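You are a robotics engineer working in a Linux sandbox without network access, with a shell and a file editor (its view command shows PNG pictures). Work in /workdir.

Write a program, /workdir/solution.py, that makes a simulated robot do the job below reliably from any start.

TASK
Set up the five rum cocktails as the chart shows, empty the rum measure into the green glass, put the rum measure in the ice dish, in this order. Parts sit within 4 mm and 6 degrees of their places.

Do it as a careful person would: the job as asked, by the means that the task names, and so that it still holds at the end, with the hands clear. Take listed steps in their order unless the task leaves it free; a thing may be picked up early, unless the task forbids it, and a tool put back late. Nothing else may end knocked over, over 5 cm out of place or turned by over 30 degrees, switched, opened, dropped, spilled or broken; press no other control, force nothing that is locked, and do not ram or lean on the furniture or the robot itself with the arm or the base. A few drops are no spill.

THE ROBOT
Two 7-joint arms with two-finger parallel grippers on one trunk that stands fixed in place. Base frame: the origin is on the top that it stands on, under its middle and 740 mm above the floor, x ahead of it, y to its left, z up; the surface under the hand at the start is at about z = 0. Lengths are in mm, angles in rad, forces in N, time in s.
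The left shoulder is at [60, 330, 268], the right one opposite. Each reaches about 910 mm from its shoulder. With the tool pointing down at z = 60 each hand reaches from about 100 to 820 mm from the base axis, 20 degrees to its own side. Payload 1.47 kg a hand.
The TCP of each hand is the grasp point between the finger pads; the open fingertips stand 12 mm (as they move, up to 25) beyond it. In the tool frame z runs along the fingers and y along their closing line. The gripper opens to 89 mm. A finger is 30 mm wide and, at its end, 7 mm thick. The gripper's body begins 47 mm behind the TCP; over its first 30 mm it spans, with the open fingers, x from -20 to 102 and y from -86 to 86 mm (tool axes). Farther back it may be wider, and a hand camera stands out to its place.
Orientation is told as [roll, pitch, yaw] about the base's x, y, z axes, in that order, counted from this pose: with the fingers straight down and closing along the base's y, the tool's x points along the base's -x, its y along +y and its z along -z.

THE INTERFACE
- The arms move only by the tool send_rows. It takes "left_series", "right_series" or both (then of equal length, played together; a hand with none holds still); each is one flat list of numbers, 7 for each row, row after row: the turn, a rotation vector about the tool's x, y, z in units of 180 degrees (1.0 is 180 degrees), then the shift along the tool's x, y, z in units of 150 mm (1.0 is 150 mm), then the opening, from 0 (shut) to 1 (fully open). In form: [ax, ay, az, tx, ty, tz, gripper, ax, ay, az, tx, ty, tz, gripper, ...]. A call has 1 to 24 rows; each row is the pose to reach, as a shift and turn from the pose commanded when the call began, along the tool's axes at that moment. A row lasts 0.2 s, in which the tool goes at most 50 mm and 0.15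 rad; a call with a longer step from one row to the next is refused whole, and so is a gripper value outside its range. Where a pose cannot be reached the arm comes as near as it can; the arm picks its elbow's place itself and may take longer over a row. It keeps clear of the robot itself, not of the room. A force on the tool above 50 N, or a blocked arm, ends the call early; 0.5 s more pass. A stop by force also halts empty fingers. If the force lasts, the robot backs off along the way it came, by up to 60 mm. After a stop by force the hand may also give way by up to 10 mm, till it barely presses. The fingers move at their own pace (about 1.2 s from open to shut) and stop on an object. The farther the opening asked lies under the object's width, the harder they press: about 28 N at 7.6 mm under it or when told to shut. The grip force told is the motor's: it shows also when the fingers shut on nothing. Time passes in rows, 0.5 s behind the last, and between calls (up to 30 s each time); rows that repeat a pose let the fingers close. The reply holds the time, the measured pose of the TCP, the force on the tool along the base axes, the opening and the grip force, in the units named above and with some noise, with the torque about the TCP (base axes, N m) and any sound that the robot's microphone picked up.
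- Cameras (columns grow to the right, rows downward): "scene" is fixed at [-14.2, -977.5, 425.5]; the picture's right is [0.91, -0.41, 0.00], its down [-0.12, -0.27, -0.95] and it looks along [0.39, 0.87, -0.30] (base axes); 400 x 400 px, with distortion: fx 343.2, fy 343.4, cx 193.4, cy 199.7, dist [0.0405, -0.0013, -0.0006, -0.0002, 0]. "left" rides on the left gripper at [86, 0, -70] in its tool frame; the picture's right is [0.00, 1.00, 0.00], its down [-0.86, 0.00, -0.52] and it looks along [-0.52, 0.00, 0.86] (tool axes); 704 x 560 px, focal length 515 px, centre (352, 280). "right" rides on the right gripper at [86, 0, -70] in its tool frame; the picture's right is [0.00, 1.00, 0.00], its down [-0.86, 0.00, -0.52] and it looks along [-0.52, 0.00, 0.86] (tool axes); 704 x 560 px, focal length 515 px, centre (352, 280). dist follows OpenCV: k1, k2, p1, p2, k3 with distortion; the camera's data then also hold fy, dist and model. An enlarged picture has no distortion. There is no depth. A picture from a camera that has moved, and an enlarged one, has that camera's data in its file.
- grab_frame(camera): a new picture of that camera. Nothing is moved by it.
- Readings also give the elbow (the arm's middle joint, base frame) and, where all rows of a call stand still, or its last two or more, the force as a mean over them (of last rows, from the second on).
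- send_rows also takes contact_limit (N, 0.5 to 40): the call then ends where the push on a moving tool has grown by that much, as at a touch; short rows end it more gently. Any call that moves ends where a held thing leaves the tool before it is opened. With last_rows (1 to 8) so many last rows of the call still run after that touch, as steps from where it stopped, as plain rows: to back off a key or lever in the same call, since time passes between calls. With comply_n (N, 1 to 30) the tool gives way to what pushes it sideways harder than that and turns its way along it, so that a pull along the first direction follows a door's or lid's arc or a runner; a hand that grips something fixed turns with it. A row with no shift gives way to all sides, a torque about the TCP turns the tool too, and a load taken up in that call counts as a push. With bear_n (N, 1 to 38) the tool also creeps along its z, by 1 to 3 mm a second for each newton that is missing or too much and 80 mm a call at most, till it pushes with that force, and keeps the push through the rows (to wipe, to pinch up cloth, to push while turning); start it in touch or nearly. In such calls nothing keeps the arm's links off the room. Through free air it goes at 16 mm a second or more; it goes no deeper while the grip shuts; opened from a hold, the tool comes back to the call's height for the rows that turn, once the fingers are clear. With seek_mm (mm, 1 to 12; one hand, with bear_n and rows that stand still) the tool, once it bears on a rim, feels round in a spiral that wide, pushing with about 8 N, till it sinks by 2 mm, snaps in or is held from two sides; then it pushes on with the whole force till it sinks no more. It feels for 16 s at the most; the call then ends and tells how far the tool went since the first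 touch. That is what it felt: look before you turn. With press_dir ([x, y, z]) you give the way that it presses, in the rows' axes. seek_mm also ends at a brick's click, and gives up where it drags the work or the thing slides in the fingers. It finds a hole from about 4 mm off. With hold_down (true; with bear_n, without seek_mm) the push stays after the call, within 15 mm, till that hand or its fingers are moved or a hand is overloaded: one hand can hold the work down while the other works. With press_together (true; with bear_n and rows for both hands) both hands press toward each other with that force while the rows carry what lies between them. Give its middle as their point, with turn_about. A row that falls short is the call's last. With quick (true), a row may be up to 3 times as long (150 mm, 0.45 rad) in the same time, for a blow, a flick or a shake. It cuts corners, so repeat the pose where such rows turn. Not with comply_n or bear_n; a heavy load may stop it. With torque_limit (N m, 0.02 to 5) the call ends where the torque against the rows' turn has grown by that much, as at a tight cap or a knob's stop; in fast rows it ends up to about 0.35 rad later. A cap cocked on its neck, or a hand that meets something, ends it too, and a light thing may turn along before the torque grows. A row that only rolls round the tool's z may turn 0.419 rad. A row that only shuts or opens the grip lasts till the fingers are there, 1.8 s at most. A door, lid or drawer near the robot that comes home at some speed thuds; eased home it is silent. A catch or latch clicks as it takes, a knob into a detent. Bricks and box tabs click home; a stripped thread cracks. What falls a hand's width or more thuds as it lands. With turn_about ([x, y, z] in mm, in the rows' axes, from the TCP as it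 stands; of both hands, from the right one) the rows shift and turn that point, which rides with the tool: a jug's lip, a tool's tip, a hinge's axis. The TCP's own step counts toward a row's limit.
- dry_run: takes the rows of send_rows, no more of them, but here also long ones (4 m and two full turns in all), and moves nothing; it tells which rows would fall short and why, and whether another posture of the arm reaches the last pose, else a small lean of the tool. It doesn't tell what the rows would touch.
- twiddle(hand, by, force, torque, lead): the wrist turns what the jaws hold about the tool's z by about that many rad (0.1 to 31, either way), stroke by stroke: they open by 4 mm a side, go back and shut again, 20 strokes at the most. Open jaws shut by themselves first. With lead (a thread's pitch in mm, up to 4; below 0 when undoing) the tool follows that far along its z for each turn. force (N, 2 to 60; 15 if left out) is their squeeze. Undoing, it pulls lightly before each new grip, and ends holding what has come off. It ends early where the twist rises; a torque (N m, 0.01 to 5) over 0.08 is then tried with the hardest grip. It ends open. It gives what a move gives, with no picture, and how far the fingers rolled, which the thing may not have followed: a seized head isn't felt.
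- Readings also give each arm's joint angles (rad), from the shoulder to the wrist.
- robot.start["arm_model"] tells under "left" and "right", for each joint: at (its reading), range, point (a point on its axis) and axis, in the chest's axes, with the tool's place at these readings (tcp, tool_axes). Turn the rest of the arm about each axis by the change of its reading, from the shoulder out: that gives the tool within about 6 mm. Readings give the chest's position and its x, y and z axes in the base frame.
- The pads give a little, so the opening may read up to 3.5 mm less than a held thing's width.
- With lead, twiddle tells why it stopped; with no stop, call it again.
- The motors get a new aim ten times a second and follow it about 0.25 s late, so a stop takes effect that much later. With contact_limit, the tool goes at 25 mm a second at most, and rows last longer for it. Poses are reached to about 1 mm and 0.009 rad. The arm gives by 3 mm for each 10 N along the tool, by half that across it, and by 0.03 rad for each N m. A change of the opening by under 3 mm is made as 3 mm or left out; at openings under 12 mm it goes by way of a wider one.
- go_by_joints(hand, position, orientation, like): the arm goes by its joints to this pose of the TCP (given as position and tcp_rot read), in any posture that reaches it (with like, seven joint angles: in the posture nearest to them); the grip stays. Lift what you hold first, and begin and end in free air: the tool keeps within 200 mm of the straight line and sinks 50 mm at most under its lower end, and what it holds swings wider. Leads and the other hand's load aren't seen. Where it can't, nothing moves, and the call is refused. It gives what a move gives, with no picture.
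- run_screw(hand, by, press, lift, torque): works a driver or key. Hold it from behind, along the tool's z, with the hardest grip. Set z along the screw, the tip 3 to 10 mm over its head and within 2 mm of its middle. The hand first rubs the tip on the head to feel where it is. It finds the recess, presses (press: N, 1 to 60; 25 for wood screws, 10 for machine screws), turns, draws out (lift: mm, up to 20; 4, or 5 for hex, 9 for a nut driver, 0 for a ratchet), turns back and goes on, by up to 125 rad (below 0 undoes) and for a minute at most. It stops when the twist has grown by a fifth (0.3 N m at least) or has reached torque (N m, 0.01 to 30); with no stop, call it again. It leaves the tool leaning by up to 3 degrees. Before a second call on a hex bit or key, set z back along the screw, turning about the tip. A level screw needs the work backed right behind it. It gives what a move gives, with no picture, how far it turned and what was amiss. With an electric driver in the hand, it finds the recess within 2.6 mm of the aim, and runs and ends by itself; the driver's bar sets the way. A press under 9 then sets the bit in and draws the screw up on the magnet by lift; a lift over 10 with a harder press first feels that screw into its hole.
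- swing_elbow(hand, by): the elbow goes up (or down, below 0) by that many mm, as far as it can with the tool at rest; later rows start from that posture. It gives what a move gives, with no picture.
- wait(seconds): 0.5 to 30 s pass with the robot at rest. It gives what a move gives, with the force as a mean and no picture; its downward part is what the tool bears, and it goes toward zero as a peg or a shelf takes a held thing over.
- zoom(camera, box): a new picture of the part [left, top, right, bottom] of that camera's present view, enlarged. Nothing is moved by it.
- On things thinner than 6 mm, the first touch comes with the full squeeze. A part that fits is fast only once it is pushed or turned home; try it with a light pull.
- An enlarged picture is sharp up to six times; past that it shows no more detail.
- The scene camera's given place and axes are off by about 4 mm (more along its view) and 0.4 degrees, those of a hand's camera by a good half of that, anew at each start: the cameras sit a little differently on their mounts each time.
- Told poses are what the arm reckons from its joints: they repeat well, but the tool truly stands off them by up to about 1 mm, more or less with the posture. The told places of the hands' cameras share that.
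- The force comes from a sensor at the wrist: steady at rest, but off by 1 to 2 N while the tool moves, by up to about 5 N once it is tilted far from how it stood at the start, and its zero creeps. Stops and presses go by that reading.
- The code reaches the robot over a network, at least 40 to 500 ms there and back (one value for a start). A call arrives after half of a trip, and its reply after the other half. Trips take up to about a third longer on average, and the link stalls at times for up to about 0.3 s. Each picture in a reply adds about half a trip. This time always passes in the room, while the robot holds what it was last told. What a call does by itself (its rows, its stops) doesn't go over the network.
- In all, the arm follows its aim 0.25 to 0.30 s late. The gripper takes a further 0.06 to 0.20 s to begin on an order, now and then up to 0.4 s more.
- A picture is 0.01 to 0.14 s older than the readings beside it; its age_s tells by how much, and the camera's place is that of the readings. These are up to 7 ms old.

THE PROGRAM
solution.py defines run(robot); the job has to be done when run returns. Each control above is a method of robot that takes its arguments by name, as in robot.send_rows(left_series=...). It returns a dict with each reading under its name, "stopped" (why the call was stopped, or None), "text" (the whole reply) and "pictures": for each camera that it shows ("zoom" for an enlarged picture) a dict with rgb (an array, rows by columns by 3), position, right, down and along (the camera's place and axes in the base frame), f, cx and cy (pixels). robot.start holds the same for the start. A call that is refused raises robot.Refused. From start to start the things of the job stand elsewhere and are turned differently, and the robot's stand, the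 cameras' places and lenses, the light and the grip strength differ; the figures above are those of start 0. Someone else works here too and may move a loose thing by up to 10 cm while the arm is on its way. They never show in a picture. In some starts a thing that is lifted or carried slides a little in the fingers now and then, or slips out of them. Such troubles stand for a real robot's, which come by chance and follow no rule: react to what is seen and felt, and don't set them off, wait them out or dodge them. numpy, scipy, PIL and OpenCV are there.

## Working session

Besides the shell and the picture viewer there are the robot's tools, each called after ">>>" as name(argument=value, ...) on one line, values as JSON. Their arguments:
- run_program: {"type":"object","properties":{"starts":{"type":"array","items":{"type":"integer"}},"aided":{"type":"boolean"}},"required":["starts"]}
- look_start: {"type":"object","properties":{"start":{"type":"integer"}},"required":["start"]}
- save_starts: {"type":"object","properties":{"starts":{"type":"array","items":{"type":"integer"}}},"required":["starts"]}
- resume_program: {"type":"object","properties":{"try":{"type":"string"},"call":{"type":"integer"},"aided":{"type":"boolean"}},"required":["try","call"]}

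Start 0 reads:
time: 0.0
left_position: [387.8, 52.4, 333.0]
left_tcp_rot: [0.0, 0.0, 0.0]
left_contact_force: [0.0, 0.0, 0.0]
left_moment: [0.0, 0.0, 0.0]
left_width: 88.8
left_finger_force: 0.2
left_joint angles: [0.66, -0.168, 0.04, 1.92, 0.007, 1.389, -2.445]
left_elbow: [61.0, 327.0, 565.9]
right_position: [312.1, -236.5, 389.1]
right_tcp_rot: [0.0, 0.0, 0.002]
right_contact_force: [0.0, 0.0, 0.0]
right_moment: [0.0, 0.0, 0.0]
right_width: 88.8
right_finger_force: 0.1
right_joint angles: [1.082, -0.775, -0.412, 2.145, -0.288, 1.723, -2.409]
right_elbow: [-2.1, -491.2, 511.2]
chest position: [0.0, 0.2, 268.1]
chest axes: [[1.0, -0.0002, 0.0], [0.0002, 1.0, 0.0], [0.0, 0.0, 1.0]]
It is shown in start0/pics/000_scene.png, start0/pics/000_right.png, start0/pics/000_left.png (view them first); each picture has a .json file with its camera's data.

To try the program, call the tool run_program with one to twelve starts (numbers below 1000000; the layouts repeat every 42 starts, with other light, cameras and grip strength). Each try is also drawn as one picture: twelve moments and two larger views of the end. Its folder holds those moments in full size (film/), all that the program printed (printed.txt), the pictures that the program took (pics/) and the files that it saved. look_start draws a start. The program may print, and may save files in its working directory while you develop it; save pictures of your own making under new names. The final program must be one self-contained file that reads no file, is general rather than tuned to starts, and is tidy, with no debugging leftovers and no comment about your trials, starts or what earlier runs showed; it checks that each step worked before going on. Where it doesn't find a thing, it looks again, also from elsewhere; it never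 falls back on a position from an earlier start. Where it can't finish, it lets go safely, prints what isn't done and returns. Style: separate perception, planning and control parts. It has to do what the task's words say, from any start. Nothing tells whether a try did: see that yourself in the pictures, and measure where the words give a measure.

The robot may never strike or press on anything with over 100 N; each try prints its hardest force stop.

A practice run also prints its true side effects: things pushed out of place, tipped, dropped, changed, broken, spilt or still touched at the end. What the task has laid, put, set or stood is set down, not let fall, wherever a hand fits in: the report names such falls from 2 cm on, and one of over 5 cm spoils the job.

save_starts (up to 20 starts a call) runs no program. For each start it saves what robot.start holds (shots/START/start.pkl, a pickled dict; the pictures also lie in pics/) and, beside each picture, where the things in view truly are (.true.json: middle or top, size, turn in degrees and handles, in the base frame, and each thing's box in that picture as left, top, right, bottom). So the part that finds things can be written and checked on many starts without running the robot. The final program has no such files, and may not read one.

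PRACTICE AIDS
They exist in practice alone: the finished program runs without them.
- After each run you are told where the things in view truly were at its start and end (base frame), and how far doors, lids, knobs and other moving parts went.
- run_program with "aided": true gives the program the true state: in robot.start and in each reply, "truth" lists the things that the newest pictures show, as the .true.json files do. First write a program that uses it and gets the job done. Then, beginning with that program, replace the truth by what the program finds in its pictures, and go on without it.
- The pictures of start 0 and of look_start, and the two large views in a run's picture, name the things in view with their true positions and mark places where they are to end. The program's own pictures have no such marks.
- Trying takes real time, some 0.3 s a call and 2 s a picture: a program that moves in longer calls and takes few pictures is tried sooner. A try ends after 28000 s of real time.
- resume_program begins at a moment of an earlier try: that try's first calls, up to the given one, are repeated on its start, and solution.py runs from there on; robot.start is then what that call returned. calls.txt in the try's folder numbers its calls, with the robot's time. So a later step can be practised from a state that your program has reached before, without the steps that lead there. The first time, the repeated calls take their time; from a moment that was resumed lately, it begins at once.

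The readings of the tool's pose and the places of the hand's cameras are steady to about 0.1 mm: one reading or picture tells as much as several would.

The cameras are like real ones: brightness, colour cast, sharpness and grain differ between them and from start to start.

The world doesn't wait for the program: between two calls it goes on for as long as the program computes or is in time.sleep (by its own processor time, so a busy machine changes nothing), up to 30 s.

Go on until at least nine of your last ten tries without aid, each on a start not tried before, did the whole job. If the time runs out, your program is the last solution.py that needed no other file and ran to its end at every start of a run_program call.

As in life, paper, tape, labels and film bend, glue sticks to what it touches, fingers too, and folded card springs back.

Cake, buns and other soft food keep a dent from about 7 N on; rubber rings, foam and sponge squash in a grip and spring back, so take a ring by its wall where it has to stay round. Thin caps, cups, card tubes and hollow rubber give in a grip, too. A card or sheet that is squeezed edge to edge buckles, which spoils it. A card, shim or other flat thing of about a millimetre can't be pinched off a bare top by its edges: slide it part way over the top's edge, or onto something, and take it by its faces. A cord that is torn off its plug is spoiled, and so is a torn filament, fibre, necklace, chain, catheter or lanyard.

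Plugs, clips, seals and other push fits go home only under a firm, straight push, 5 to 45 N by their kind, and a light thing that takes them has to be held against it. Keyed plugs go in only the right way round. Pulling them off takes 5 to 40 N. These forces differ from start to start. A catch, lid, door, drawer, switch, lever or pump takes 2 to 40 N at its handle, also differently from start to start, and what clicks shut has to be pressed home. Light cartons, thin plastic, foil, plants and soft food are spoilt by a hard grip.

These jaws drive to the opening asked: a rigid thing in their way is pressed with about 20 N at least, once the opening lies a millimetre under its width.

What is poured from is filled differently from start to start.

```bash
cd /workdir; ls -laR . | head -50; cat start0/pics/*.json; nproc; free -g; python3 -V; pip list 2>/dev/null | head -50
```

```text
.:
total 16
drwxr-xr-x  4 agent agent 4096 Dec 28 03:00 .
drwxr-xr-x 22 root  root  4096 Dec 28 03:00 ..
drwxr-xr-x  2 agent agent 4096 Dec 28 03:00 pics
drwxr-xr-x  3 agent agent 4096 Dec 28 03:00 start0

./pics:
total 8
drwxr-xr-x 2 agent agent 4096 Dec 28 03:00 .
drwxr-xr-x 4 agent agent 4096 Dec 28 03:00 ..

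./start0:
total 12
drwxr-xr-x 3 agent agent 4096 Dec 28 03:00 .
drwxr-xr-x 4 agent agent 4096 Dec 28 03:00 ..
drwxr-xr-x 2 agent agent 4096 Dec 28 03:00 pics

./start0/pics:
total 1308
drwxr-xr-x 2 agent agent   4096 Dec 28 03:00 .
drwxr-xr-x 3 agent agent   4096 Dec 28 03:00 ..
-rw-r--r-- 1 agent agent    189 Jan  1  1970 000_left.json
-rw-r--r-- 1 agent agent 546007 Jan  1  1970 000_left.png
-rw-r--r-- 1 agent agent    192 Jan  1  1970 000_right.json
-rw-r--r-- 1 agent agent 482998 Jan  1  1970 000_right.png
-rw-r--r-- 1 agent agent    276 Jan  1  1970 000_scene.json
-rw-r--r-- 1 agent agent 282865 Jan  1  1970 000_scene.png
{"position": [302.2, 53.0, 403.9], "right": [0.0003, 1.0, -0.0005], "down": [0.8554, 0.0, 0.5179], "along": [0.5179, -0.0007, -0.8554], "f": 515.3, "cx": 352.0, "cy": 280.0, "age_s": 0.124}{"position": [226.7, -236.1, 459.8], "right": [-0.0023, 1.0, -0.0014], "down": [0.8557, 0.0026, 0.5174], "along": [0.5174, -0.0, -0.8557], "f": 515.3, "cx": 352.0, "cy": 280.0, "age_s": 0.122}{"position": [-14.2, -977.5, 425.5], "right": [0.9117, -0.4109, 0.0], "down": [-0.1239, -0.2749, -0.9535], "along": [0.3917, 0.8693, -0.3015], "f": 343.2, "cx": 193.4, "cy": 199.7, "fy": 343.4, "dist": [0.0405, -0.0013, -0.0006, -0.0002, 0], "model": "radial", "age_s": 0.133}2
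               total        used        free      shared  buff/cache   available
Mem:               3           0           3           0           0           3
Swap:              0           0           0
Python 3.13.15
```

View /workdir/start0/pics/000_scene.png

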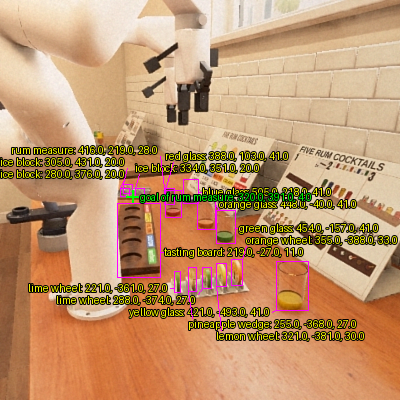

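View /workdir/start0/pics/000_right.png

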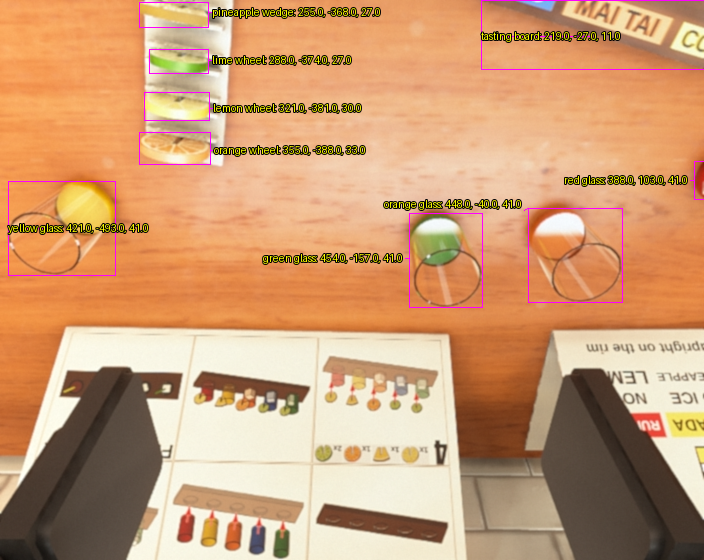

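View /workdir/start0/pics/000_left.png

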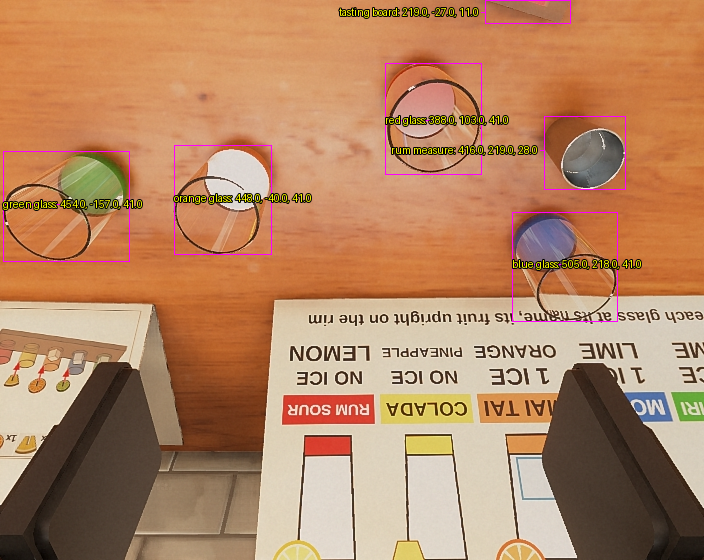

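>>> save_starts(starts=[0,1,2,3,4,5,6,7,8,9,10,11,12,13,14,15,16,17,18,19])

```text
shots/0: start.pkl, pics/000_scene.true.json, pics/000_right.true.json, pics/000_left.true.json
shots/1: start.pkl, pics/000_scene.true.json, pics/000_right.true.json, pics/000_left.true.json
shots/2: start.pkl, pics/000_scene.true.json, pics/000_right.true.json, pics/000_left.true.json
shots/3: start.pkl, pics/000_scene.true.json, pics/000_right.true.json, pics/000_left.true.json
shots/4: start.pkl, pics/000_scene.true.json, pics/000_right.true.json, pics/000_left.true.json
shots/5: start.pkl, pics/000_scene.true.json, pics/000_right.true.json, pics/000_left.true.json
shots/6: start.pkl, pics/000_scene.true.json, pics/000_right.true.json, pics/000_left.true.json
shots/7: start.pkl, pics/000_scene.true.json, pics/000_right.true.json, pics/000_left.true.json
shots/8: start.pkl, pics/000_scene.true.json, pics/000_right.true.json, pics/000_left.true.json
shots/9: start.pkl, pics/000_scene.true.json, pics/000_right.true.json, pics/000_left.true.json
shots/10: start.pkl, pics/000_scene.true.json, pics/000_right.true.json, pics/000_left.true.json
shots/11: start.pkl, pics/000_scene.true.json, pics/000_right.true.json, pics/000_left.true.json
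shots/12: start.pkl, pics/000_scene.true.json, pics/000_right.true.json, pics/000_left.true.json
shots/13: start.pkl, pics/000_scene.true.json, pics/000_right.true.json, pics/000_left.true.json
shots/14: start.pkl, pics/000_scene.true.json, pics/000_right.true.json, pics/000_left.true.json
shots/15: start.pkl, pics/000_scene.true.json, pics/000_right.true.json, pics/000_left.true.json
shots/16: start.pkl, pics/000_scene.true.json, pics/000_right.true.json, pics/000_left.true.json
shots/17: start.pkl, pics/000_scene.true.json, pics/000_right.true.json, pics/000_left.true.json
shots/18: start.pkl, pics/000_scene.true.json, pics/000_right.true.json, pics/000_left.true.json
shots/19: start.pkl, pics/000_scene.true.json, pics/000_right.true.json, pics/000_left.true.json
```

>>> look_start(start=1)

```text
time: 0.0
left_position: [359.4, 154.1, 364.1]
left_tcp_rot: [0.0, 0.002, -0.002]
left_contact_force: [0.0, 0.0, 0.0]
left_moment: [0.0, 0.0, 0.0]
left_width: 88.8
left_finger_force: 0.0
left_joint angles: [0.876, -0.452, -0.26, 2.066, -0.112, 1.515, -2.496]
left_elbow: [17.7, 402.0, 554.1]
right_position: [360.3, -153.6, 446.4]
right_tcp_rot: [0.0, 0.0, 0.0]
right_contact_force: [0.0, 0.0, 0.0]
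right_moment: [0.0, 0.0, 0.0]
right_width: 88.8
right_finger_force: 0.0
right_joint angles: [1.148, -0.408, -0.433, 1.759, -0.169, 1.752, -2.426]
right_elbow: [49.9, -405.1, 555.9]
chest position: [0.1, -0.0, 268.0]
chest axes: [[1.0, -0.0002, 0.0], [0.0002, 1.0, 0.0], [0.0, 0.0, 1.0]]
pictures: runs/002_start1/pics/000_scene.png, runs/002_start1/pics/000_right.png, runs/002_start1/pics/000_left.png
```

>>> save_starts(starts=[20,21,22,23,24,25,26,27,28,29,30,31,32,33,34,35,36,37,38,39])

```text
shots/20: start.pkl, pics/000_scene.true.json, pics/000_right.true.json, pics/000_left.true.json
shots/21: start.pkl, pics/000_scene.true.json, pics/000_right.true.json, pics/000_left.true.json
shots/22: start.pkl, pics/000_scene.true.json, pics/000_right.true.json, pics/000_left.true.json
shots/23: start.pkl, pics/000_scene.true.json, pics/000_right.true.json, pics/000_left.true.json
shots/24: start.pkl, pics/000_scene.true.json, pics/000_right.true.json, pics/000_left.true.json
shots/25: start.pkl, pics/000_scene.true.json, pics/000_right.true.json, pics/000_left.true.json
shots/26: start.pkl, pics/000_scene.true.json, pics/000_right.true.json, pics/000_left.true.json
shots/27: start.pkl, pics/000_scene.true.json, pics/000_right.true.json, pics/000_left.true.json
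shots/28: start.pkl, pics/000_scene.true.json, pics/000_right.true.json, pics/000_left.true.json
shots/29: start.pkl, pics/000_scene.true.json, pics/000_right.true.json, pics/000_left.true.json
shots/30: start.pkl, pics/000_scene.true.json, pics/000_right.true.json, pics/000_left.true.json
shots/31: start.pkl, pics/000_scene.true.json, pics/000_right.true.json, pics/000_left.true.json
shots/32: start.pkl, pics/000_scene.true.json, pics/000_right.true.json, pics/000_left.true.json
shots/33: start.pkl, pics/000_scene.true.json, pics/000_right.true.json, pics/000_left.true.json
shots/34: start.pkl, pics/000_scene.true.json, pics/000_right.true.json, pics/000_left.true.json
shots/35: start.pkl, pics/000_scene.true.json, pics/000_right.true.json, pics/000_left.true.json
shots/36: start.pkl, pics/000_scene.true.json, pics/000_right.true.json, pics/000_left.true.json
shots/37: start.pkl, pics/000_scene.true.json, pics/000_right.true.json, pics/000_left.true.json
shots/38: start.pkl, pics/000_scene.true.json, pics/000_right.true.json, pics/000_left.true.json
shots/39: start.pkl, pics/000_scene.true.json, pics/000_right.true.json, pics/000_left.true.json
```

```bash
cd /workdir; ls shots/0 shots/0/pics; cat shots/0/pics/000_scene.true.json; echo; python3 -c "
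import pickle
d=pickle.load(open('shots/0/start.pkl','rb'))
for k,v in d.items():
    if k=='pictures':
        for c,p in v.items(): print(c,{a:(b if a!='rgb' else b.shape) for a,b in p.items()})
    else: print(k,':',v)
"; python3 -c "
import numpy,scipy,cv2,PIL
print(numpy.__version__,scipy.__version__,cv2.__version__,PIL.__version__)"; python3 -c "import matplotlib"; which gcc g++
```

```text
shots/0:
pics
start.pkl

shots/0/pics:
000_left.json
000_left.png
000_left.true.json
000_right.json
000_right.png
000_right.true.json
000_scene.json
000_scene.png
000_scene.true.json
{"time_s": 0.0, "things": [{"name": "tasting board", "centre": [219.0, -27.0, 11.0], "size": [480.0, 112.0, 22.0], "yaw": 75.0, "tilt": 0, "foot_top_z": [0.0, 22.0], "box": [117, 203, 160, 277]}, {"name": "green glass", "centre": [454.0, -157.0, 41.0], "size": [58.0, 58.0, 82.0], "yaw": 34.0, "tilt": 0, "foot_top_z": [0.0, 82.0], "box": [216, 210, 235, 243]}, {"name": "ice block", "centre": [280.0, 376.0, 20.0], "size": [31.0, 31.0, 31.0], "yaw": -34.0, "tilt": 0, "foot_top_z": [4.0, 35.0], "box": [120, 188, 129, 196]}, {"name": "lime wheel", "centre": [288.0, -374.0, 27.0], "size": [44.0, 7.0, 43.0], "yaw": -101.0, "tilt": 0, "foot_top_z": [5.0, 48.0], "box": [202, 267, 211, 288]}, {"name": "blue glass", "centre": [505.0, 218.0, 41.0], "size": [58.0, 58.0, 82.0], "yaw": -179.0, "tilt": 0, "foot_top_z": [0.0, 82.0], "box": [183, 179, 198, 203]}, {"name": "ice block", "centre": [334.0, 351.0, 20.0], "size": [31.0, 31.0, 31.0], "yaw": -27.0, "tilt": 0, "foot_top_z": [4.0, 35.0], "box": [135, 188, 144, 196]}, {"name": "lime wheel", "centre": [221.0, -361.0, 27.0], "size": [44.0, 7.0, 43.0], "yaw": -101.0, "tilt": 0, "foot_top_z": [5.0, 48.0], "box": [174, 271, 180, 292]}, {"name": "orange glass", "centre":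 [448.0, -40.0, 41.0], "size": [58.0, 58.0, 82.0], "yaw": -144.0, "tilt": 0, "foot_top_z": [0.0, 82.0], "box": [197, 199, 215, 229]}, {"name": "ice block", "centre": [305.0, 431.0, 20.0], "size": [31.0, 31.0, 31.0], "yaw": -20.0, "tilt": 0, "foot_top_z": [4.0, 35.0], "box": [123, 184, 132, 193]}, {"name": "orange wheel", "centre": [355.0, -388.0, 33.0], "size": [56.0, 7.0, 55.0], "yaw": -101.0, "tilt": 0, "foot_top_z": [5.0, 60.0], "box": [231, 259, 242, 285]}, {"name": "yellow glass", "centre": [421.0, -493.0, 41.0], "size": [58.0, 58.0, 82.0], "yaw": -10.0, "tilt": 0, "foot_top_z": [0.0, 82.0], "box": [276, 261, 308, 310]}, {"name": "pineapple wedge", "centre": [255.0, -368.0, 27.0], "size": [50.0, 7.0, 44.0], "yaw": -101.0, "tilt": 0, "foot_top_z": [5.0, 49.0], "box": [188, 267, 196, 291]}, {"name": "red glass", "centre": [388.0, 103.0, 41.0], "size": [58.0, 58.0, 82.0], "yaw": -96.0, "tilt": 0, "foot_top_z": [0.0, 82.0], "box": [165, 190, 181, 217]}, {"name": "lemon wheel", "centre": [321.0, -381.0, 30.0], "size": [50.0, 7.0, 49.0], "yaw": -101.0, "tilt": 0, "foot_top_z": [5.0, 54.0], "box": [216, 263, 226, 286]}, {"name": "rum measure", "centre": [416.0, 219.0, 28.0], "size": [43.0, 42.0, 56.0], "yaw": -91.0, "tilt": 0, "foot_top_z": [0.0, 56.0], "box": [164, 188, 174, 204]}, {"name": "dish", "top": [320.0, 391.0, 4.0], "size": [129.0, 129.0], "yaw": -25.0}]}
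stopped : None
text : time: 0.0
left_position: [387.8, 52.4, 333.0]
left_tcp_rot: [0.0, 0.0, 0.0]
left_contact_force: [0.0, 0.0, 0.0]
left_moment: [0.0, 0.0, 0.0]
left_width: 88.8
left_finger_force: 0.2
left_joint angles: [0.66, -0.168, 0.04, 1.92, 0.007, 1.389, -2.445]
left_elbow: [61.0, 327.0, 565.9]
right_position: [312.1, -236.5, 389.1]
right_tcp_rot: [0.0, 0.0, 0.002]
right_contact_force: [0.0, 0.0, 0.0]
right_moment: [0.0, 0.0, 0.0]
right_width: 88.8
right_finger_force: 0.1
right_joint angles: [1.082, -0.775, -0.412, 2.145, -0.288, 1.723, -2.409]
right_elbow: [-2.1, -491.2, 511.2]
chest position: [0.0, 0.2, 268.1]
chest axes: [[1.0, -0.0002, 0.0], [0.0002, 1.0, 0.0], [0.0, 0.0, 1.0]]
time : 0.0
left_position : [387.8, 52.4, 333.0]
left_tcp_rot : [0.0, 0.0, 0.0]
left_contact_force : [0.0, 0.0, 0.0]
left_moment : [0.0, 0.0, 0.0]
left_width : 88.8
left_finger_force : 0.2
left_joint angles : [0.66, -0.168, 0.04, 1.92, 0.007, 1.389, -2.445]
left_elbow : [61.0, 327.0, 565.9]
right_position : [312.1, -236.5, 389.1]
right_tcp_rot : [0.0, 0.0, 0.002]
right_contact_force : [0.0, 0.0, 0.0]
right_moment : [0.0, 0.0, 0.0]
right_width : 88.8
right_finger_force : 0.1
right_joint angles : [1.082, -0.775, -0.412, 2.145, -0.288, 1.723, -2.409]
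right_elbow : [-2.1, -491.2, 511.2]
chest position : [0.0, 0.2, 268.1]
chest axes : [[1.0, -0.0002, 0.0], [0.0002, 1.0, 0.0], [0.0, 0.0, 1.0]]
scene {'position': array([ -14.2, -977.5,  425.5]), 'right': array([ 0.9117, -0.4109,  0.    ]), 'down': array([-0.1239, -0.2749, -0.9535]), 'along': array([ 0.3917,  0.8693, -0.3015]), 'f': 343.2, 'cx': 193.4, 'cy': 199.7, 'fy': 343.4, 'dist': array([ 0.0405, -0.0013, -0.0006, -0.0002,  0.    ]), 'model': 'radial', 'age_s': 0.133, 'rgb': (400, 400, 3)}
right {'position': array([ 226.7, -236.1,  459.8]), 'right': array([-0.0023,  1.    , -0.0014]), 'down': array([0.8557, 0.0026, 0.5174]), 'along': array([ 0.5174, -0.    , -0.8557]), 'f': 515.3, 'cx': 352.0, 'cy': 280.0, 'age_s': 0.122, 'rgb': (560, 704, 3)}
left {'position': array([302.2,  53. , 403.9]), 'right': array([ 3.e-04,  1.e+00, -5.e-04]), 'down': array([0.8554, 0.    , 0.5179]), 'along': array([ 5.179e-01, -7.000e-04, -8.554e-01]), 'f': 515.3, 'cx': 352.0, 'cy': 280.0, 'age_s': 0.124, 'rgb': (560, 704, 3)}
arm_model : {'left': {'at': [0.65939, -0.16808, 0.03927, 1.92056, 0.00663, 1.38893, -2.44503], 'range': [[-3.05433, 3.05433], [-2.02458, 2.05949], [-3.05433, 3.05433], [-0.05236, 3.15905], [-3.05433, 3.05433], [-1.65806, 3.10669], [-3.05433, 3.05433]], 'point': [[60.0, 330.0, 0.0], [60.0, 330.0, 0.0], [21.3, 360.0, 288.9], [60.9, 326.7, 297.7], [329.6, 101.1, 311.9], [329.6, 101.1, 311.9], [387.9, 52.3, 214.9]], 'axis': [[0.0, 0.0, -1.0], [0.6126, 0.7904, 0.0], [0.1322, -0.1025, -0.9859], [0.6428, 0.766, 0.0066], [-0.7542, 0.6313, 0.1809], [0.6419, 0.7668, 0.0001], [0.0, -0.0001, 1.0]], 'slides': [False, False, False, False, False, False, False], 'tcp': [387.9, 52.3, 65.1], 'tool_axes': [[-1.0, 0.0004, 0.0], [0.0004, 1.0, 0.0001], [0.0, 0.0001, -1.0]]}, 'right': {'at':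 [1.08298, -0.77528, -0.41207, 2.14501, -0.28746, 1.72299, -2.40768], 'range': [[-3.05433, 3.05433], [-2.02458, 2.05949], [-3.05433, 3.05433], [-0.05236, 3.15905], [-3.05433, 3.05433], [-1.65806, 3.10669], [-3.05433, 3.05433]], 'point': [[60.0, -330.0, 0.0], [60.0, -330.0, 0.0], [-36.1, -511.2, 209.3], [-1.5, -490.7, 243.0], [256.0, -287.2, 368.0], [256.0, -287.2, 368.0], [312.2, -236.2, 270.9]], 'axis': [[0.0, 0.0, 1.0], [-0.8833, 0.4688, 0.0], [-0.3281, -0.6183, 0.7142], [-0.6753, 0.6822, 0.2803], [0.7328, 0.6636, 0.1506], [-0.6713, 0.7412, 0.0001], [-0.0008, -0.0006, -1.0]], 'slides': [False, False, False, False, False, False, False], 'tcp': [312.1, -236.3, 121.1], 'tool_axes': [[-1.0, -0.002, 0.0008], [-0.002, 1.0, -0.0006], [-0.0008, -0.0006, -1.0]]}}
2.3.5 1.16.1 4.12.0 12.3.0Traceback (most recent call last):
  File "<string>", line 1, in <module>
    import matplotlib
ModuleNotFoundError: No module named 'matplotlib'
which: no gcc in (/usr/local/sbin:/usr/local/bin:/usr/sbin:/usr/bin:/sbin:/bin)
which: no g++ in (/usr/local/sbin:/usr/local/bin:/usr/sbin:/usr/bin:/sbin:/bin)
```

>>> save_starts(starts=[40,41,42,43,44,84,85])

```text
shots/40: start.pkl, pics/000_scene.true.json, pics/000_right.true.json, pics/000_left.true.json
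shots/41: start.pkl, pics/000_scene.true.json, pics/000_right.true.json, pics/000_left.true.json
shots/42: start.pkl, pics/000_scene.true.json, pics/000_right.true.json, pics/000_left.true.json
shots/43: start.pkl, pics/000_scene.true.json, pics/000_right.true.json, pics/000_left.true.json
shots/44: start.pkl, pics/000_scene.true.json, pics/000_right.true.json, pics/000_left.true.json
shots/84: start.pkl, pics/000_scene.true.json, pics/000_right.true.json, pics/000_left.true.json
shots/85: start.pkl, pics/000_scene.true.json, pics/000_right.true.json, pics/000_left.true.json
```

```bash
cd /workdir; mkdir -p tools tmp; cat > tools/mont.py <<'E'
import sys,cv2,numpy as np
def mont(files,out,cols=3,w=None,labels=None):
    ims=[cv2.imread(f) if isinstance(f,str) else f for f in files]
    if w is None: w=ims[0].shape[1]
    ims=[cv2.resize(i,(w,int(i.shape[0]*w/i.shape[1])),interpolation=cv2.INTER_AREA if i.shape[1]>w else cv2.INTER_CUBIC) for i in ims]
    h=max(i.shape[0] for i in ims)
    rows=(len(ims)+cols-1)//cols
    M=np.zeros((rows*h,cols*w,3),np.uint8)
    for k,i in enumerate(ims):
        i=i.copy()
        lab=labels[k] if labels else (files[k][-28:] if isinstance(files[k],str) else str(k))
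        cv2.putText(i,lab,(3,14),0,0.45,(0,0,0),3);cv2.putText(i,lab,(3,14),0,0.45,(255,255,255),1)
        M[k//cols*h:k//cols*h+i.shape[0],k%cols*w:k%cols*w+w]=i
    cv2.imwrite(out,M)
if __name__=='__main__':
    mont(sys.argv[4:],sys.argv[1],int(sys.argv[2]),int(sys.argv[3]))
E
python3 tools/mont.py tmp/a.jpg 4 400 shots/{0..11}/pics/000_scene.png;  python3 tools/mont.py tmp/b.jpg 4 450 shots/{1..6}/pics/000_{right,left}.png
python3 - <<'E'
import json,glob
for s in list(range(45))+[84,85]:
    T={}
    for c in ['scene','left','right']:
        try: d=json.load(open(f'/workdir/shots/{s}/pics/000_{c}.true.json'))
        except: continue
        for t in d['things']:
            p=t.get('centre',t.get('top'))
            T[(t['name'],tuple(p))]=t
    o=[]
    for k in sorted(T):
        t=T[k]
        n=k[0]
        if n in('ice block',): continue
        if 'wheel' in n and n!='orange wheel' or 'wedge' in n: continue
        o.append(f"{n.replace('glass','')[:7]}:{k[1][0]:.0f},{k[1][1]:.0f}"+(f"/{t['yaw']:.0f}" if n in('tasting board','dish','orange wheel') else ''))
    print(s,' '.join(o), sum(1 for k in T if k[0]=='ice block'), sum(1 for k in T if 'whe' in k[0] or 'wedge' in k[0]))
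E
```

```text
0 blue :505,218 dish:320,391/-25 green :454,-157 orange :448,-40 orange :355,-388/-101 red :388,103 rum mea:416,219 tasting:219,-27/75 yellow :421,-493 3 5
1 blue :462,223 dish:355,354/89 ice dis:355,354 orange :407,-120 orange :416,-289/-89 red :452,67 rum mea:378,500 tasting:264,14/-91 yellow :491,-239 3 5
2 blue :449,260 dish:206,373/-75 green :438,-200 orange :454,-65 orange :319,-407/-97 red :442,125 rum mea:387,363 tasting:294,-44/-91 yellow :398,-359 3 4
3 blue :462,299 dish:332,441/35 green :401,-151 orange :468,10 orange :357,-310/-85 red :417,168 rum mea:501,411 tasting:216,35/-75 yellow :484,-246 3 5
4 blue :248,301 dish:435,267/-8 green :512,-148 orange :417,-128 orange :378,-423/-89 red :430,87 rum mea:430,418 tasting:286,-82/-92 yellow :425,-216 3 5
5 blue :390,-1 dish:178,110/-148 green :438,-452 ice dis:178,110 orange :441,-331 orange :396,-646/-98 red :450,-169 rum mea:395,172 tasting:248,-316/-72 yellow :426,-736 2 5
6 blue :404,541 dish:141,683/-131 garnish:249,-38 green :395,164 orange :386,298 orange :317,-30/-83 red :440,416 rum mea:491,558 tasting:255,321/-95 yellow :417,11 3 3
7 blue :495,101 dish:311,288/87 green :426,-289 orange :455,-137 orange :284,-411/-65 recipe :662,134 red :481,-22 rum mea:517,224 tasting:301,-80/-90 yellow :142,-199 3 3
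8 blue :358,487 dish:212,439/17 green :370,-120 orange :344,-13 orange :362,-315/-88 red :384,109 rum mea:437,393 tasting:203,57/-97 yellow :66,-197 3 5
9 blue :404,122 dish:191,556/-26 green :437,-28 orange :490,120 orange :344,-231/-74 red :448,228 rum mea:421,388 tasting:261,171/-80 yellow :466,-181 3 5
10 blue :408,219 dish:327,493/-15 green :478,-79 orange :374,88 orange :500,-349/-93 red :388,-28 rum mea:305,350 tasting:208,14/80 yellow :365,-170 3 5
11 blue :458,584 dish:196,538/-71 green :433,20 orange :486,167 orange :412,-150/-94 red :510,404 rum mea:514,254 tasting:284,190/-96 yellow :338,-350 3 5
12 blue :418,160 dish:298,340/-142 green :407,-181 leaflet:643,-291 orange :437,-82 orange :293,-427/-64 recipe :659,216 red :430,14 rum mea:467,250 tasting:273,-80/-88 yellow :412,-440 3 3
13 blue :365,194 dish:397,420/-6 green :392,-127 orange :419,-24 orange :467,-353/-98 red :357,101 rum mea:230,374 tasting:212,-21/99 yellow :415,-221 3 5
14 blue :351,169 dish:246,349/-99 green :435,-195 leaflet:608,-261 orange :449,42 orange :313,-360/-68 red :431,-60 rum mea:418,414 tasting:221,-42/-86 yellow :427,-290 3 4
15 blue :415,469 dish:230,353/61 green :458,-124 orange :496,8 orange :413,-316/-84 red :431,147 rum mea:368,275 tasting:202,-13/73 yellow :510,-221 3 5
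16 blue :426,117 dish:244,343/84 green :410,-158 orange :411,-68 orange :272,-442/-67 red :413,23 rum mea:367,363 tasting:226,-50/-76 yellow :417,-359 3 5
17 blue :386,72 dish:238,582/49 green :441,166 orange :388,-133 orange :269,-189/-79 red :81,197 rum mea:368,315 tasting:256,111/-91 yellow :376,-322 3 5
18 blue :445,404 dish:151,487/115 green :391,-12 orange :371,241 orange :500,-258/-99 red :468,217 rum mea:483,301 tasting:224,116/82 yellow :491,-58 3 5
19 blue :398,209 green :503,-419 orange :429,-403/-76 recipe :643,127 red :282,241 rum mea:493,169 tasting:327,-90/-91 yellow :457,-160 0 5
20 blue :472,137 dish:225,388/-122 green :476,-210 orange :456,-80 orange :515,-407/-90 recipe :661,171 red :472,17 rum mea:202,236 tasting:273,-101/-101 yellow :471,-308 2 5
21 blue :416,295 dish:192,449/-92 green :419,-49 orange :403,47 orange :442,-270/-78 red :394,173 rum mea:441,394 tasting:220,72/-91 yellow :332,-158 3 5
22 blue :489,341 green :424,-236 leaflet:657,-192 orange :508,14 orange :327,-274/-87 red :437,106 rum mea:388,465 tasting:272,28/-93 yellow :452,-69 2 5
23 blue :410,116 dish:344,423/-170 green :476,-160 orange :470,-73 orange :345,-481/-103 red :432,17 rum mea:483,261 tasting:290,-93/-89 yellow :430,-333 3 5
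24 blue :446,219 dish:274,377/-25 green :451,-120 orange :419,-1 orange :363,-348/-86 red :350,97 rum mea:354,245 tasting:197,17/-87 yellow :403,-226 3 5
25 blue :428,214 green :449,-405 orange :448,-92 orange :354,-383/-105 recipe :652,253 red :424,124 rum mea:454,313 tasting:256,25/-94 yellow :477,-207 3 5
26 blue :466,345 dish:344,602/150 green :437,17 orange :472,123 orange :427,-289/-113 red :477,232 rum mea:321,439 tasting:313,122/-90 yellow :433,-91 3 5
27 blue :412,188 garnish:380,-525 green :388,-259 leaflet:599,-452 orange :529,-177 orange :448,-516/-82 red :440,-133 rum mea:438,279 tasting:258,-209/-93 yellow :388,-407 2 5
28 blue :500,429 dish:316,383/-16 green :436,-73 orange :437,27 orange :323,-323/-100 red :421,132 rum mea:419,260 tasting:276,8/-88 yellow :416,-186 3 5
29 blue :456,409 dish:347,579/-170 garnish:348,-68 ice dis:347,579 orange :479,221 orange :416,-65/-87 red :484,322 rum mea:129,579 tasting:325,235/-86 3 5
30 blue :488,293 dish:195,443/-164 green :350,-73 leaflet:637,-39 orange :415,60 orange :470,-220/-94 red :352,317 rum mea:423,463 tasting:224,100/90 yellow :473,-67 2 5
31 blue :426,72 dish:228,376/38 green :400,-236 orange :475,-66 orange :372,-481/-124 red :307,-32 rum mea:300,64 tasting:184,-36/90 yellow :478,-354 3 5
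32 blue :426,184 dish:271,360/-99 green :380,-128 orange :402,-31 orange :381,-361/-95 red :386,99 rum mea:457,307 tasting:225,-43/-93 yellow :353,-462 3 5
33 blue :445,-6 dish:197,180/63 green :373,-215 orange :474,-98 orange :450,-485/-130 red :341,-110 rum mea:506,116 tasting:219,-199/-90 yellow :369,-614 3 5
34 blue :465,85 dish:349,395/-18 green :465,-157 orange :447,221 orange :391,-472/-102 recipe :644,122 red :472,-28 tasting:292,-97/79 yellow :499,-348 3 5
35 blue :477,101 green :407,-182 orange :502,-160 orange :436,-421/-107 recipe :654,189 red :438,17 rum mea:452,334 tasting:261,-65/-84 yellow :483,-292 0 5
36 blue :429,238 dish:224,399/-177 green :377,-115 orange :407,-36 orange :315,-447/-115 red :364,98 rum mea:239,268 tasting:204,-41/-78 yellow :387,-210 3 5
37 blue :322,347 garnish:255,-296 green :444,-60 leaflet:639,-288 orange :380,87 orange :322,-307/-99 recipe :641,298 red :484,100 rum mea:438,256 tasting:257,37/-90 yellow :404,-179 3 2
38 blue :376,370 dish:224,557/-102 green :391,-6 orange :414,110 orange :309,-259/-86 red :410,258 rum mea:439,484 tasting:230,131/-92 yellow :397,-169 3 5
39 blue :407,263 dish:297,400/160 green :522,2 orange :391,55 orange :361,-337/-72 red :401,151 rum mea:426,366 tasting:272,43/-88 yellow :440,-112 3 5
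40 blue :403,107 dish:454,296/3 green :411,-62 orange :409,-182 orange :374,-446/-83 red :319,230 rum mea:352,415 tasting:276,-86/-91 yellow :400,-331 3 5
41 blue :447,152 dish:284,372/-24 green :350,-180 orange :393,-82 orange :469,-398/-76 red :400,2 rum mea:365,197 tasting:202,-21/98 yellow :462,-247 3 5
42 blue :505,218 dish:320,391/-25 green :454,-157 orange :448,-40 orange :355,-388/-101 red :388,103 rum mea:416,219 tasting:219,-27/75 yellow :421,-493 3 5
43 blue :462,223 dish:355,354/89 garnish:348,-290 orange :407,-120 orange :416,-289/-89 red :452,67 rum mea:378,500 tasting:264,14/-91 yellow :491,-239 3 5
44 blue :449,260 dish:206,373/-75 green :438,-200 orange :454,-65 orange :319,-407/-97 red :442,125 rum mea:387,363 tasting:294,-44/-91 yellow :398,-359 3 5
84 blue :505,218 dish:320,391/-25 green :454,-157 orange :448,-40 orange :355,-388/-101 red :388,103 rum mea:416,219 tasting:219,-27/75 yellow :421,-493 3 5
85 blue :462,223 dish:355,354/89 green :82,-217 orange :407,-120 orange :416,-289/-89 red :452,67 rum mea:378,500 tasting:264,14/-91 yellow :491,-239 3 5
```

View /workdir/tmp/a.jpg

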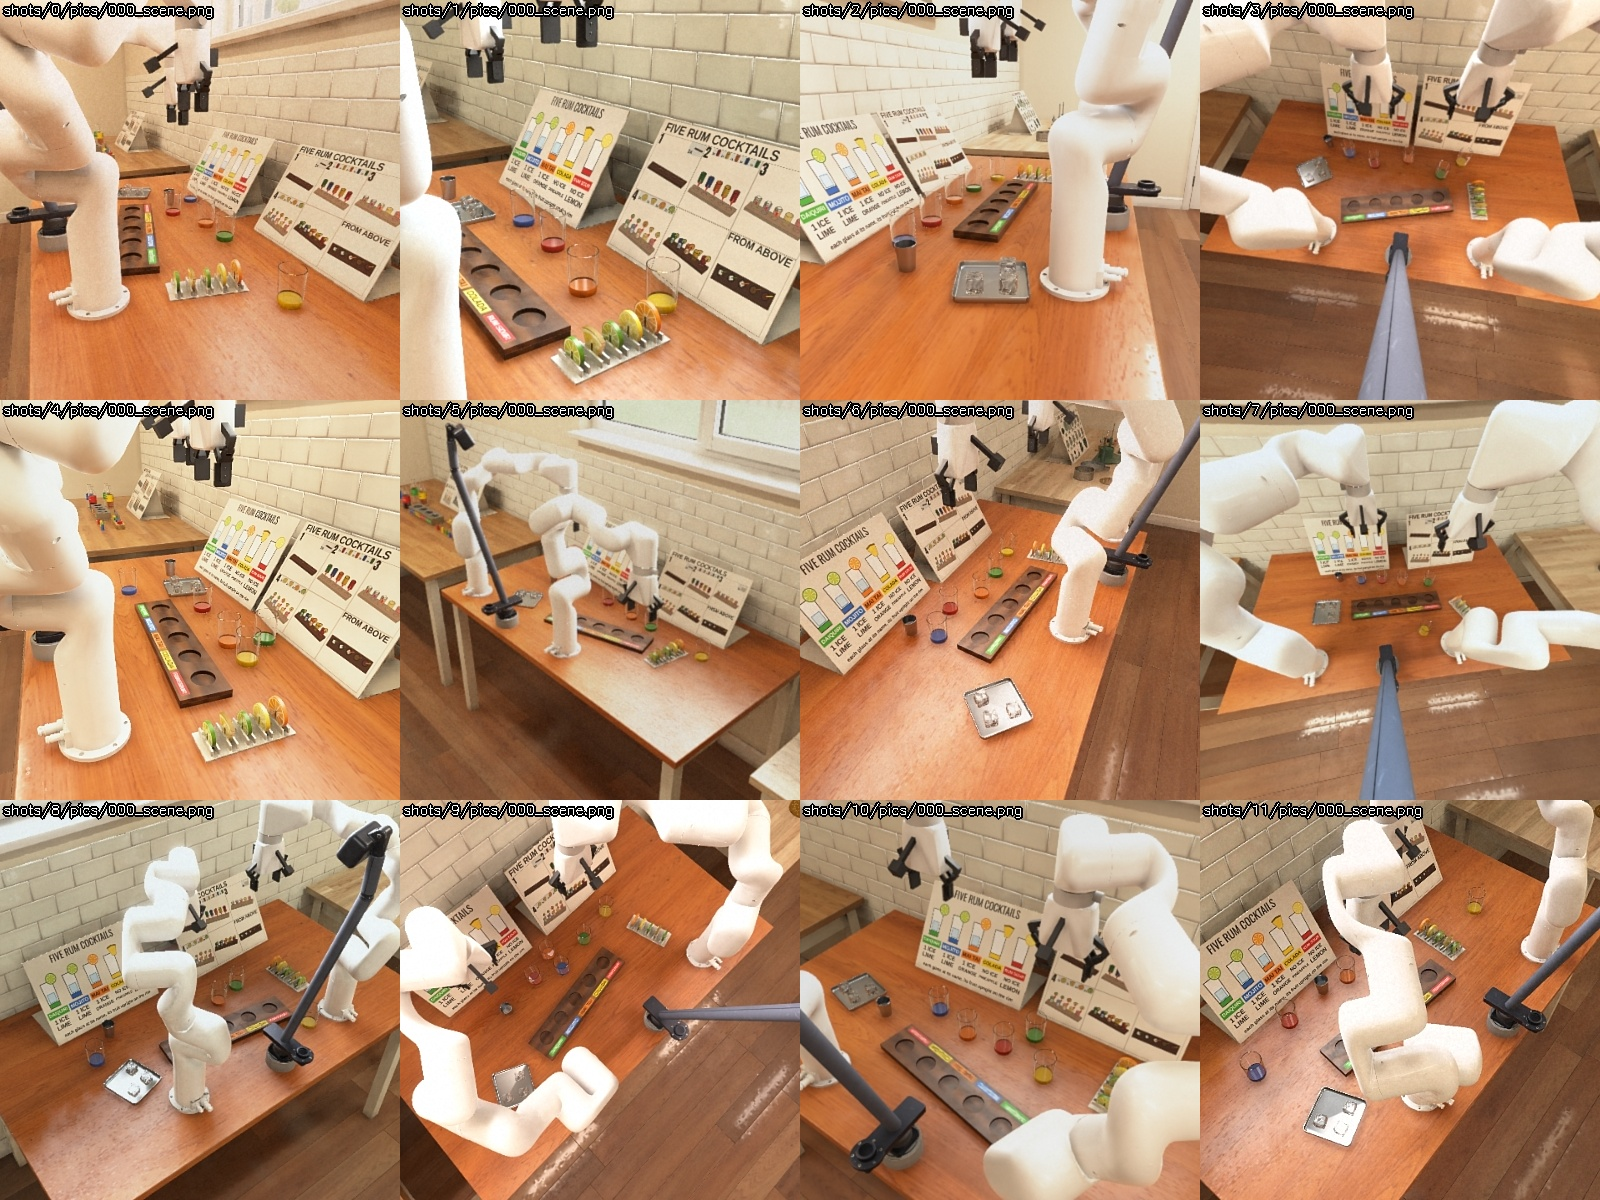

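View /workdir/tmp/b.jpg

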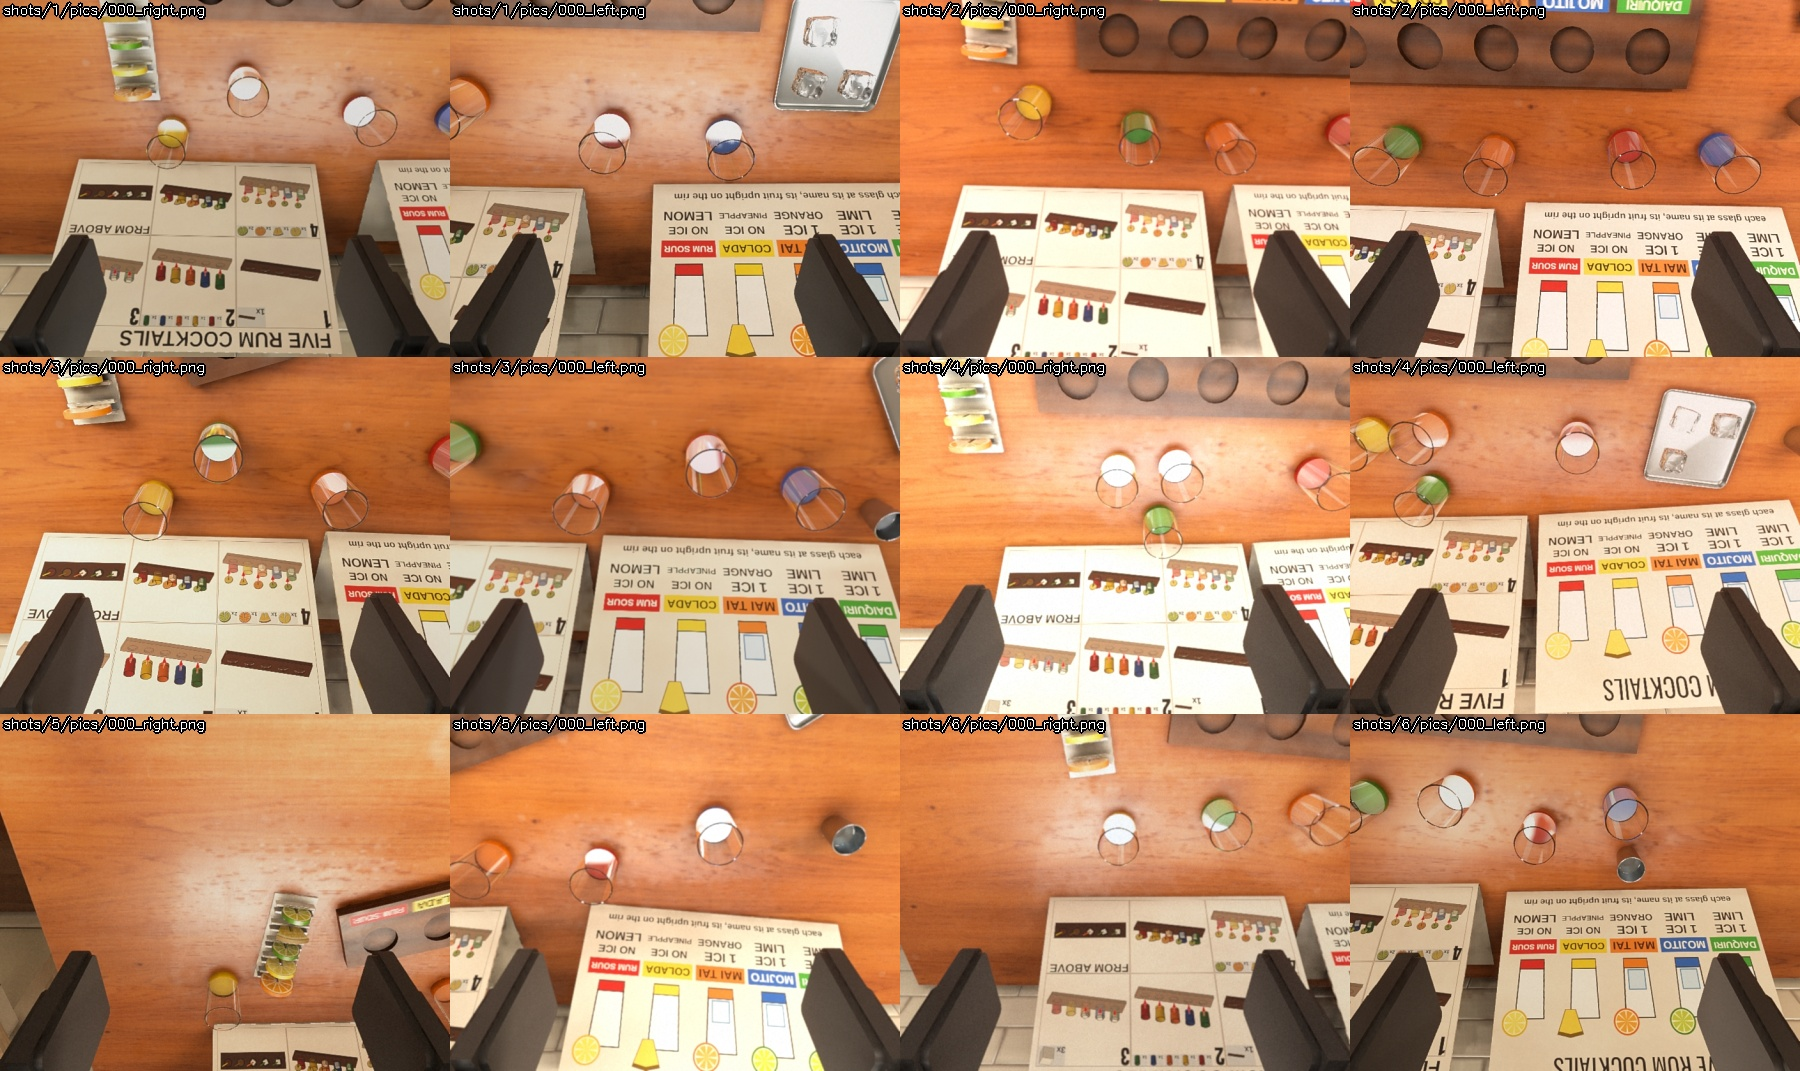

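```bash
cd /workdir; cat > tools/base.py <<'E'
import numpy as np, cv2, pickle
from scipy.spatial.transform import Rotation as Rot
R0=np.diag([-1.,1,-1])
def rot(roll=0,pitch=0,yaw=0): return Rot.from_euler('xyz',[roll,pitch,yaw]).as_matrix()@R0
class Hand:
    def __init__(s,robot,side):
        s.robot=robot;s.side=side;s.grip=1.0;s.sync(robot.start)
    def sync(s,r):
        s.last=r;s.p=np.array(r[s.side+'_position'],float);s.R=rot(*r[s.side+'_tcp_rot'])
    def move(s,p=None,R=None,grip=None,step=40,astep=0.13,hold=0,**kw):
        p=s.p if p is None else np.array(p,float);R=s.R if R is None else R
        if grip is not None: s.grip=grip
        rv=Rot.from_matrix(s.R.T@R).as_rotvec()
        n=max(1,int(np.ceil(max(np.linalg.norm(p-s.p)/step,np.linalg.norm(rv)/astep))))
        poses=[(s.p+(p-s.p)*k/n,s.R@Rot.from_rotvec(rv*k/n).as_matrix()) for k in range(1,n+1)]+[(p,R)]*hold
        while poses:
            ch,poses=poses[:24],poses[24:]
            rows=[]
            for q,Q in ch: rows+=list(Rot.from_matrix(s.R.T@Q).as_rotvec()/np.pi)+list(s.R.T@(q-s.p)/150)+[s.grip]
            r=s.robot.send_rows(**{s.side+'_series':[float(v) for v in rows]},**kw)
            s.last=r;s.p,s.R=ch[-1]
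            if r['stopped']:
                print('STOP',r['stopped']);s.sync(r);break
        return r
def look_pose(target,dist,elev,az):
    """camera looks at target from dist; elev: angle of view below level; az: heading"""
    R=rot(0,-(np.pi/2-elev-0.5443),az)
    along=R@np.array([-0.5179,0,0.8554])
    cam=np.array(target)-dist*along
    return cam-R@np.array([86,0,-70.]),R
E
cat tools/base.py > solution.py; cat >> solution.py <<'E'
def run(robot):
    L=Hand(robot,'left');Rr=Hand(robot,'right')
    print(robot.start['truth'])
    def shot(h,name,box=None):
        r=robot.grab_frame(camera=h.side) if box is None else robot.zoom(camera=h.side,box=box)
        print(name,list(r['pictures']),r['text'])
    r=Rr.move([330,-380,330]);print(r['text'],r['pictures'].keys())
    L.move(*look_pose([620,130,130],400,0.55,0));shot(L,'chart')
    Rr.move(*look_pose([620,-260,130],400,0.55,0));shot(Rr,'leaf')
    shot(Rr,'leaf',[100,50,350,250]);shot(Rr,'leaf',[300,50,550,250]);shot(Rr,'leaf',[100,200,350,400]);shot(Rr,'leaf',[300,200,550,400])
    Rr.move(*look_pose([288,-374,30],230,1.0,0));shot(Rr,'rack')
    Rr.move(*look_pose([355,-388,30],200,0.6,-0.19));shot(Rr,'rack')
    Rr.move(*look_pose([288,-374,30],230,1.5,0));shot(Rr,'rack')
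    L.move(*look_pose([320,391,20],230,1.3,0));shot(L,'ice')
    L.move(*look_pose([416,219,40],230,1.3,0));shot(L,'measure')
    L.move(*look_pose([230,30,20],400,1.5,0));shot(L,'board')
E
```

```text
(no output)
```

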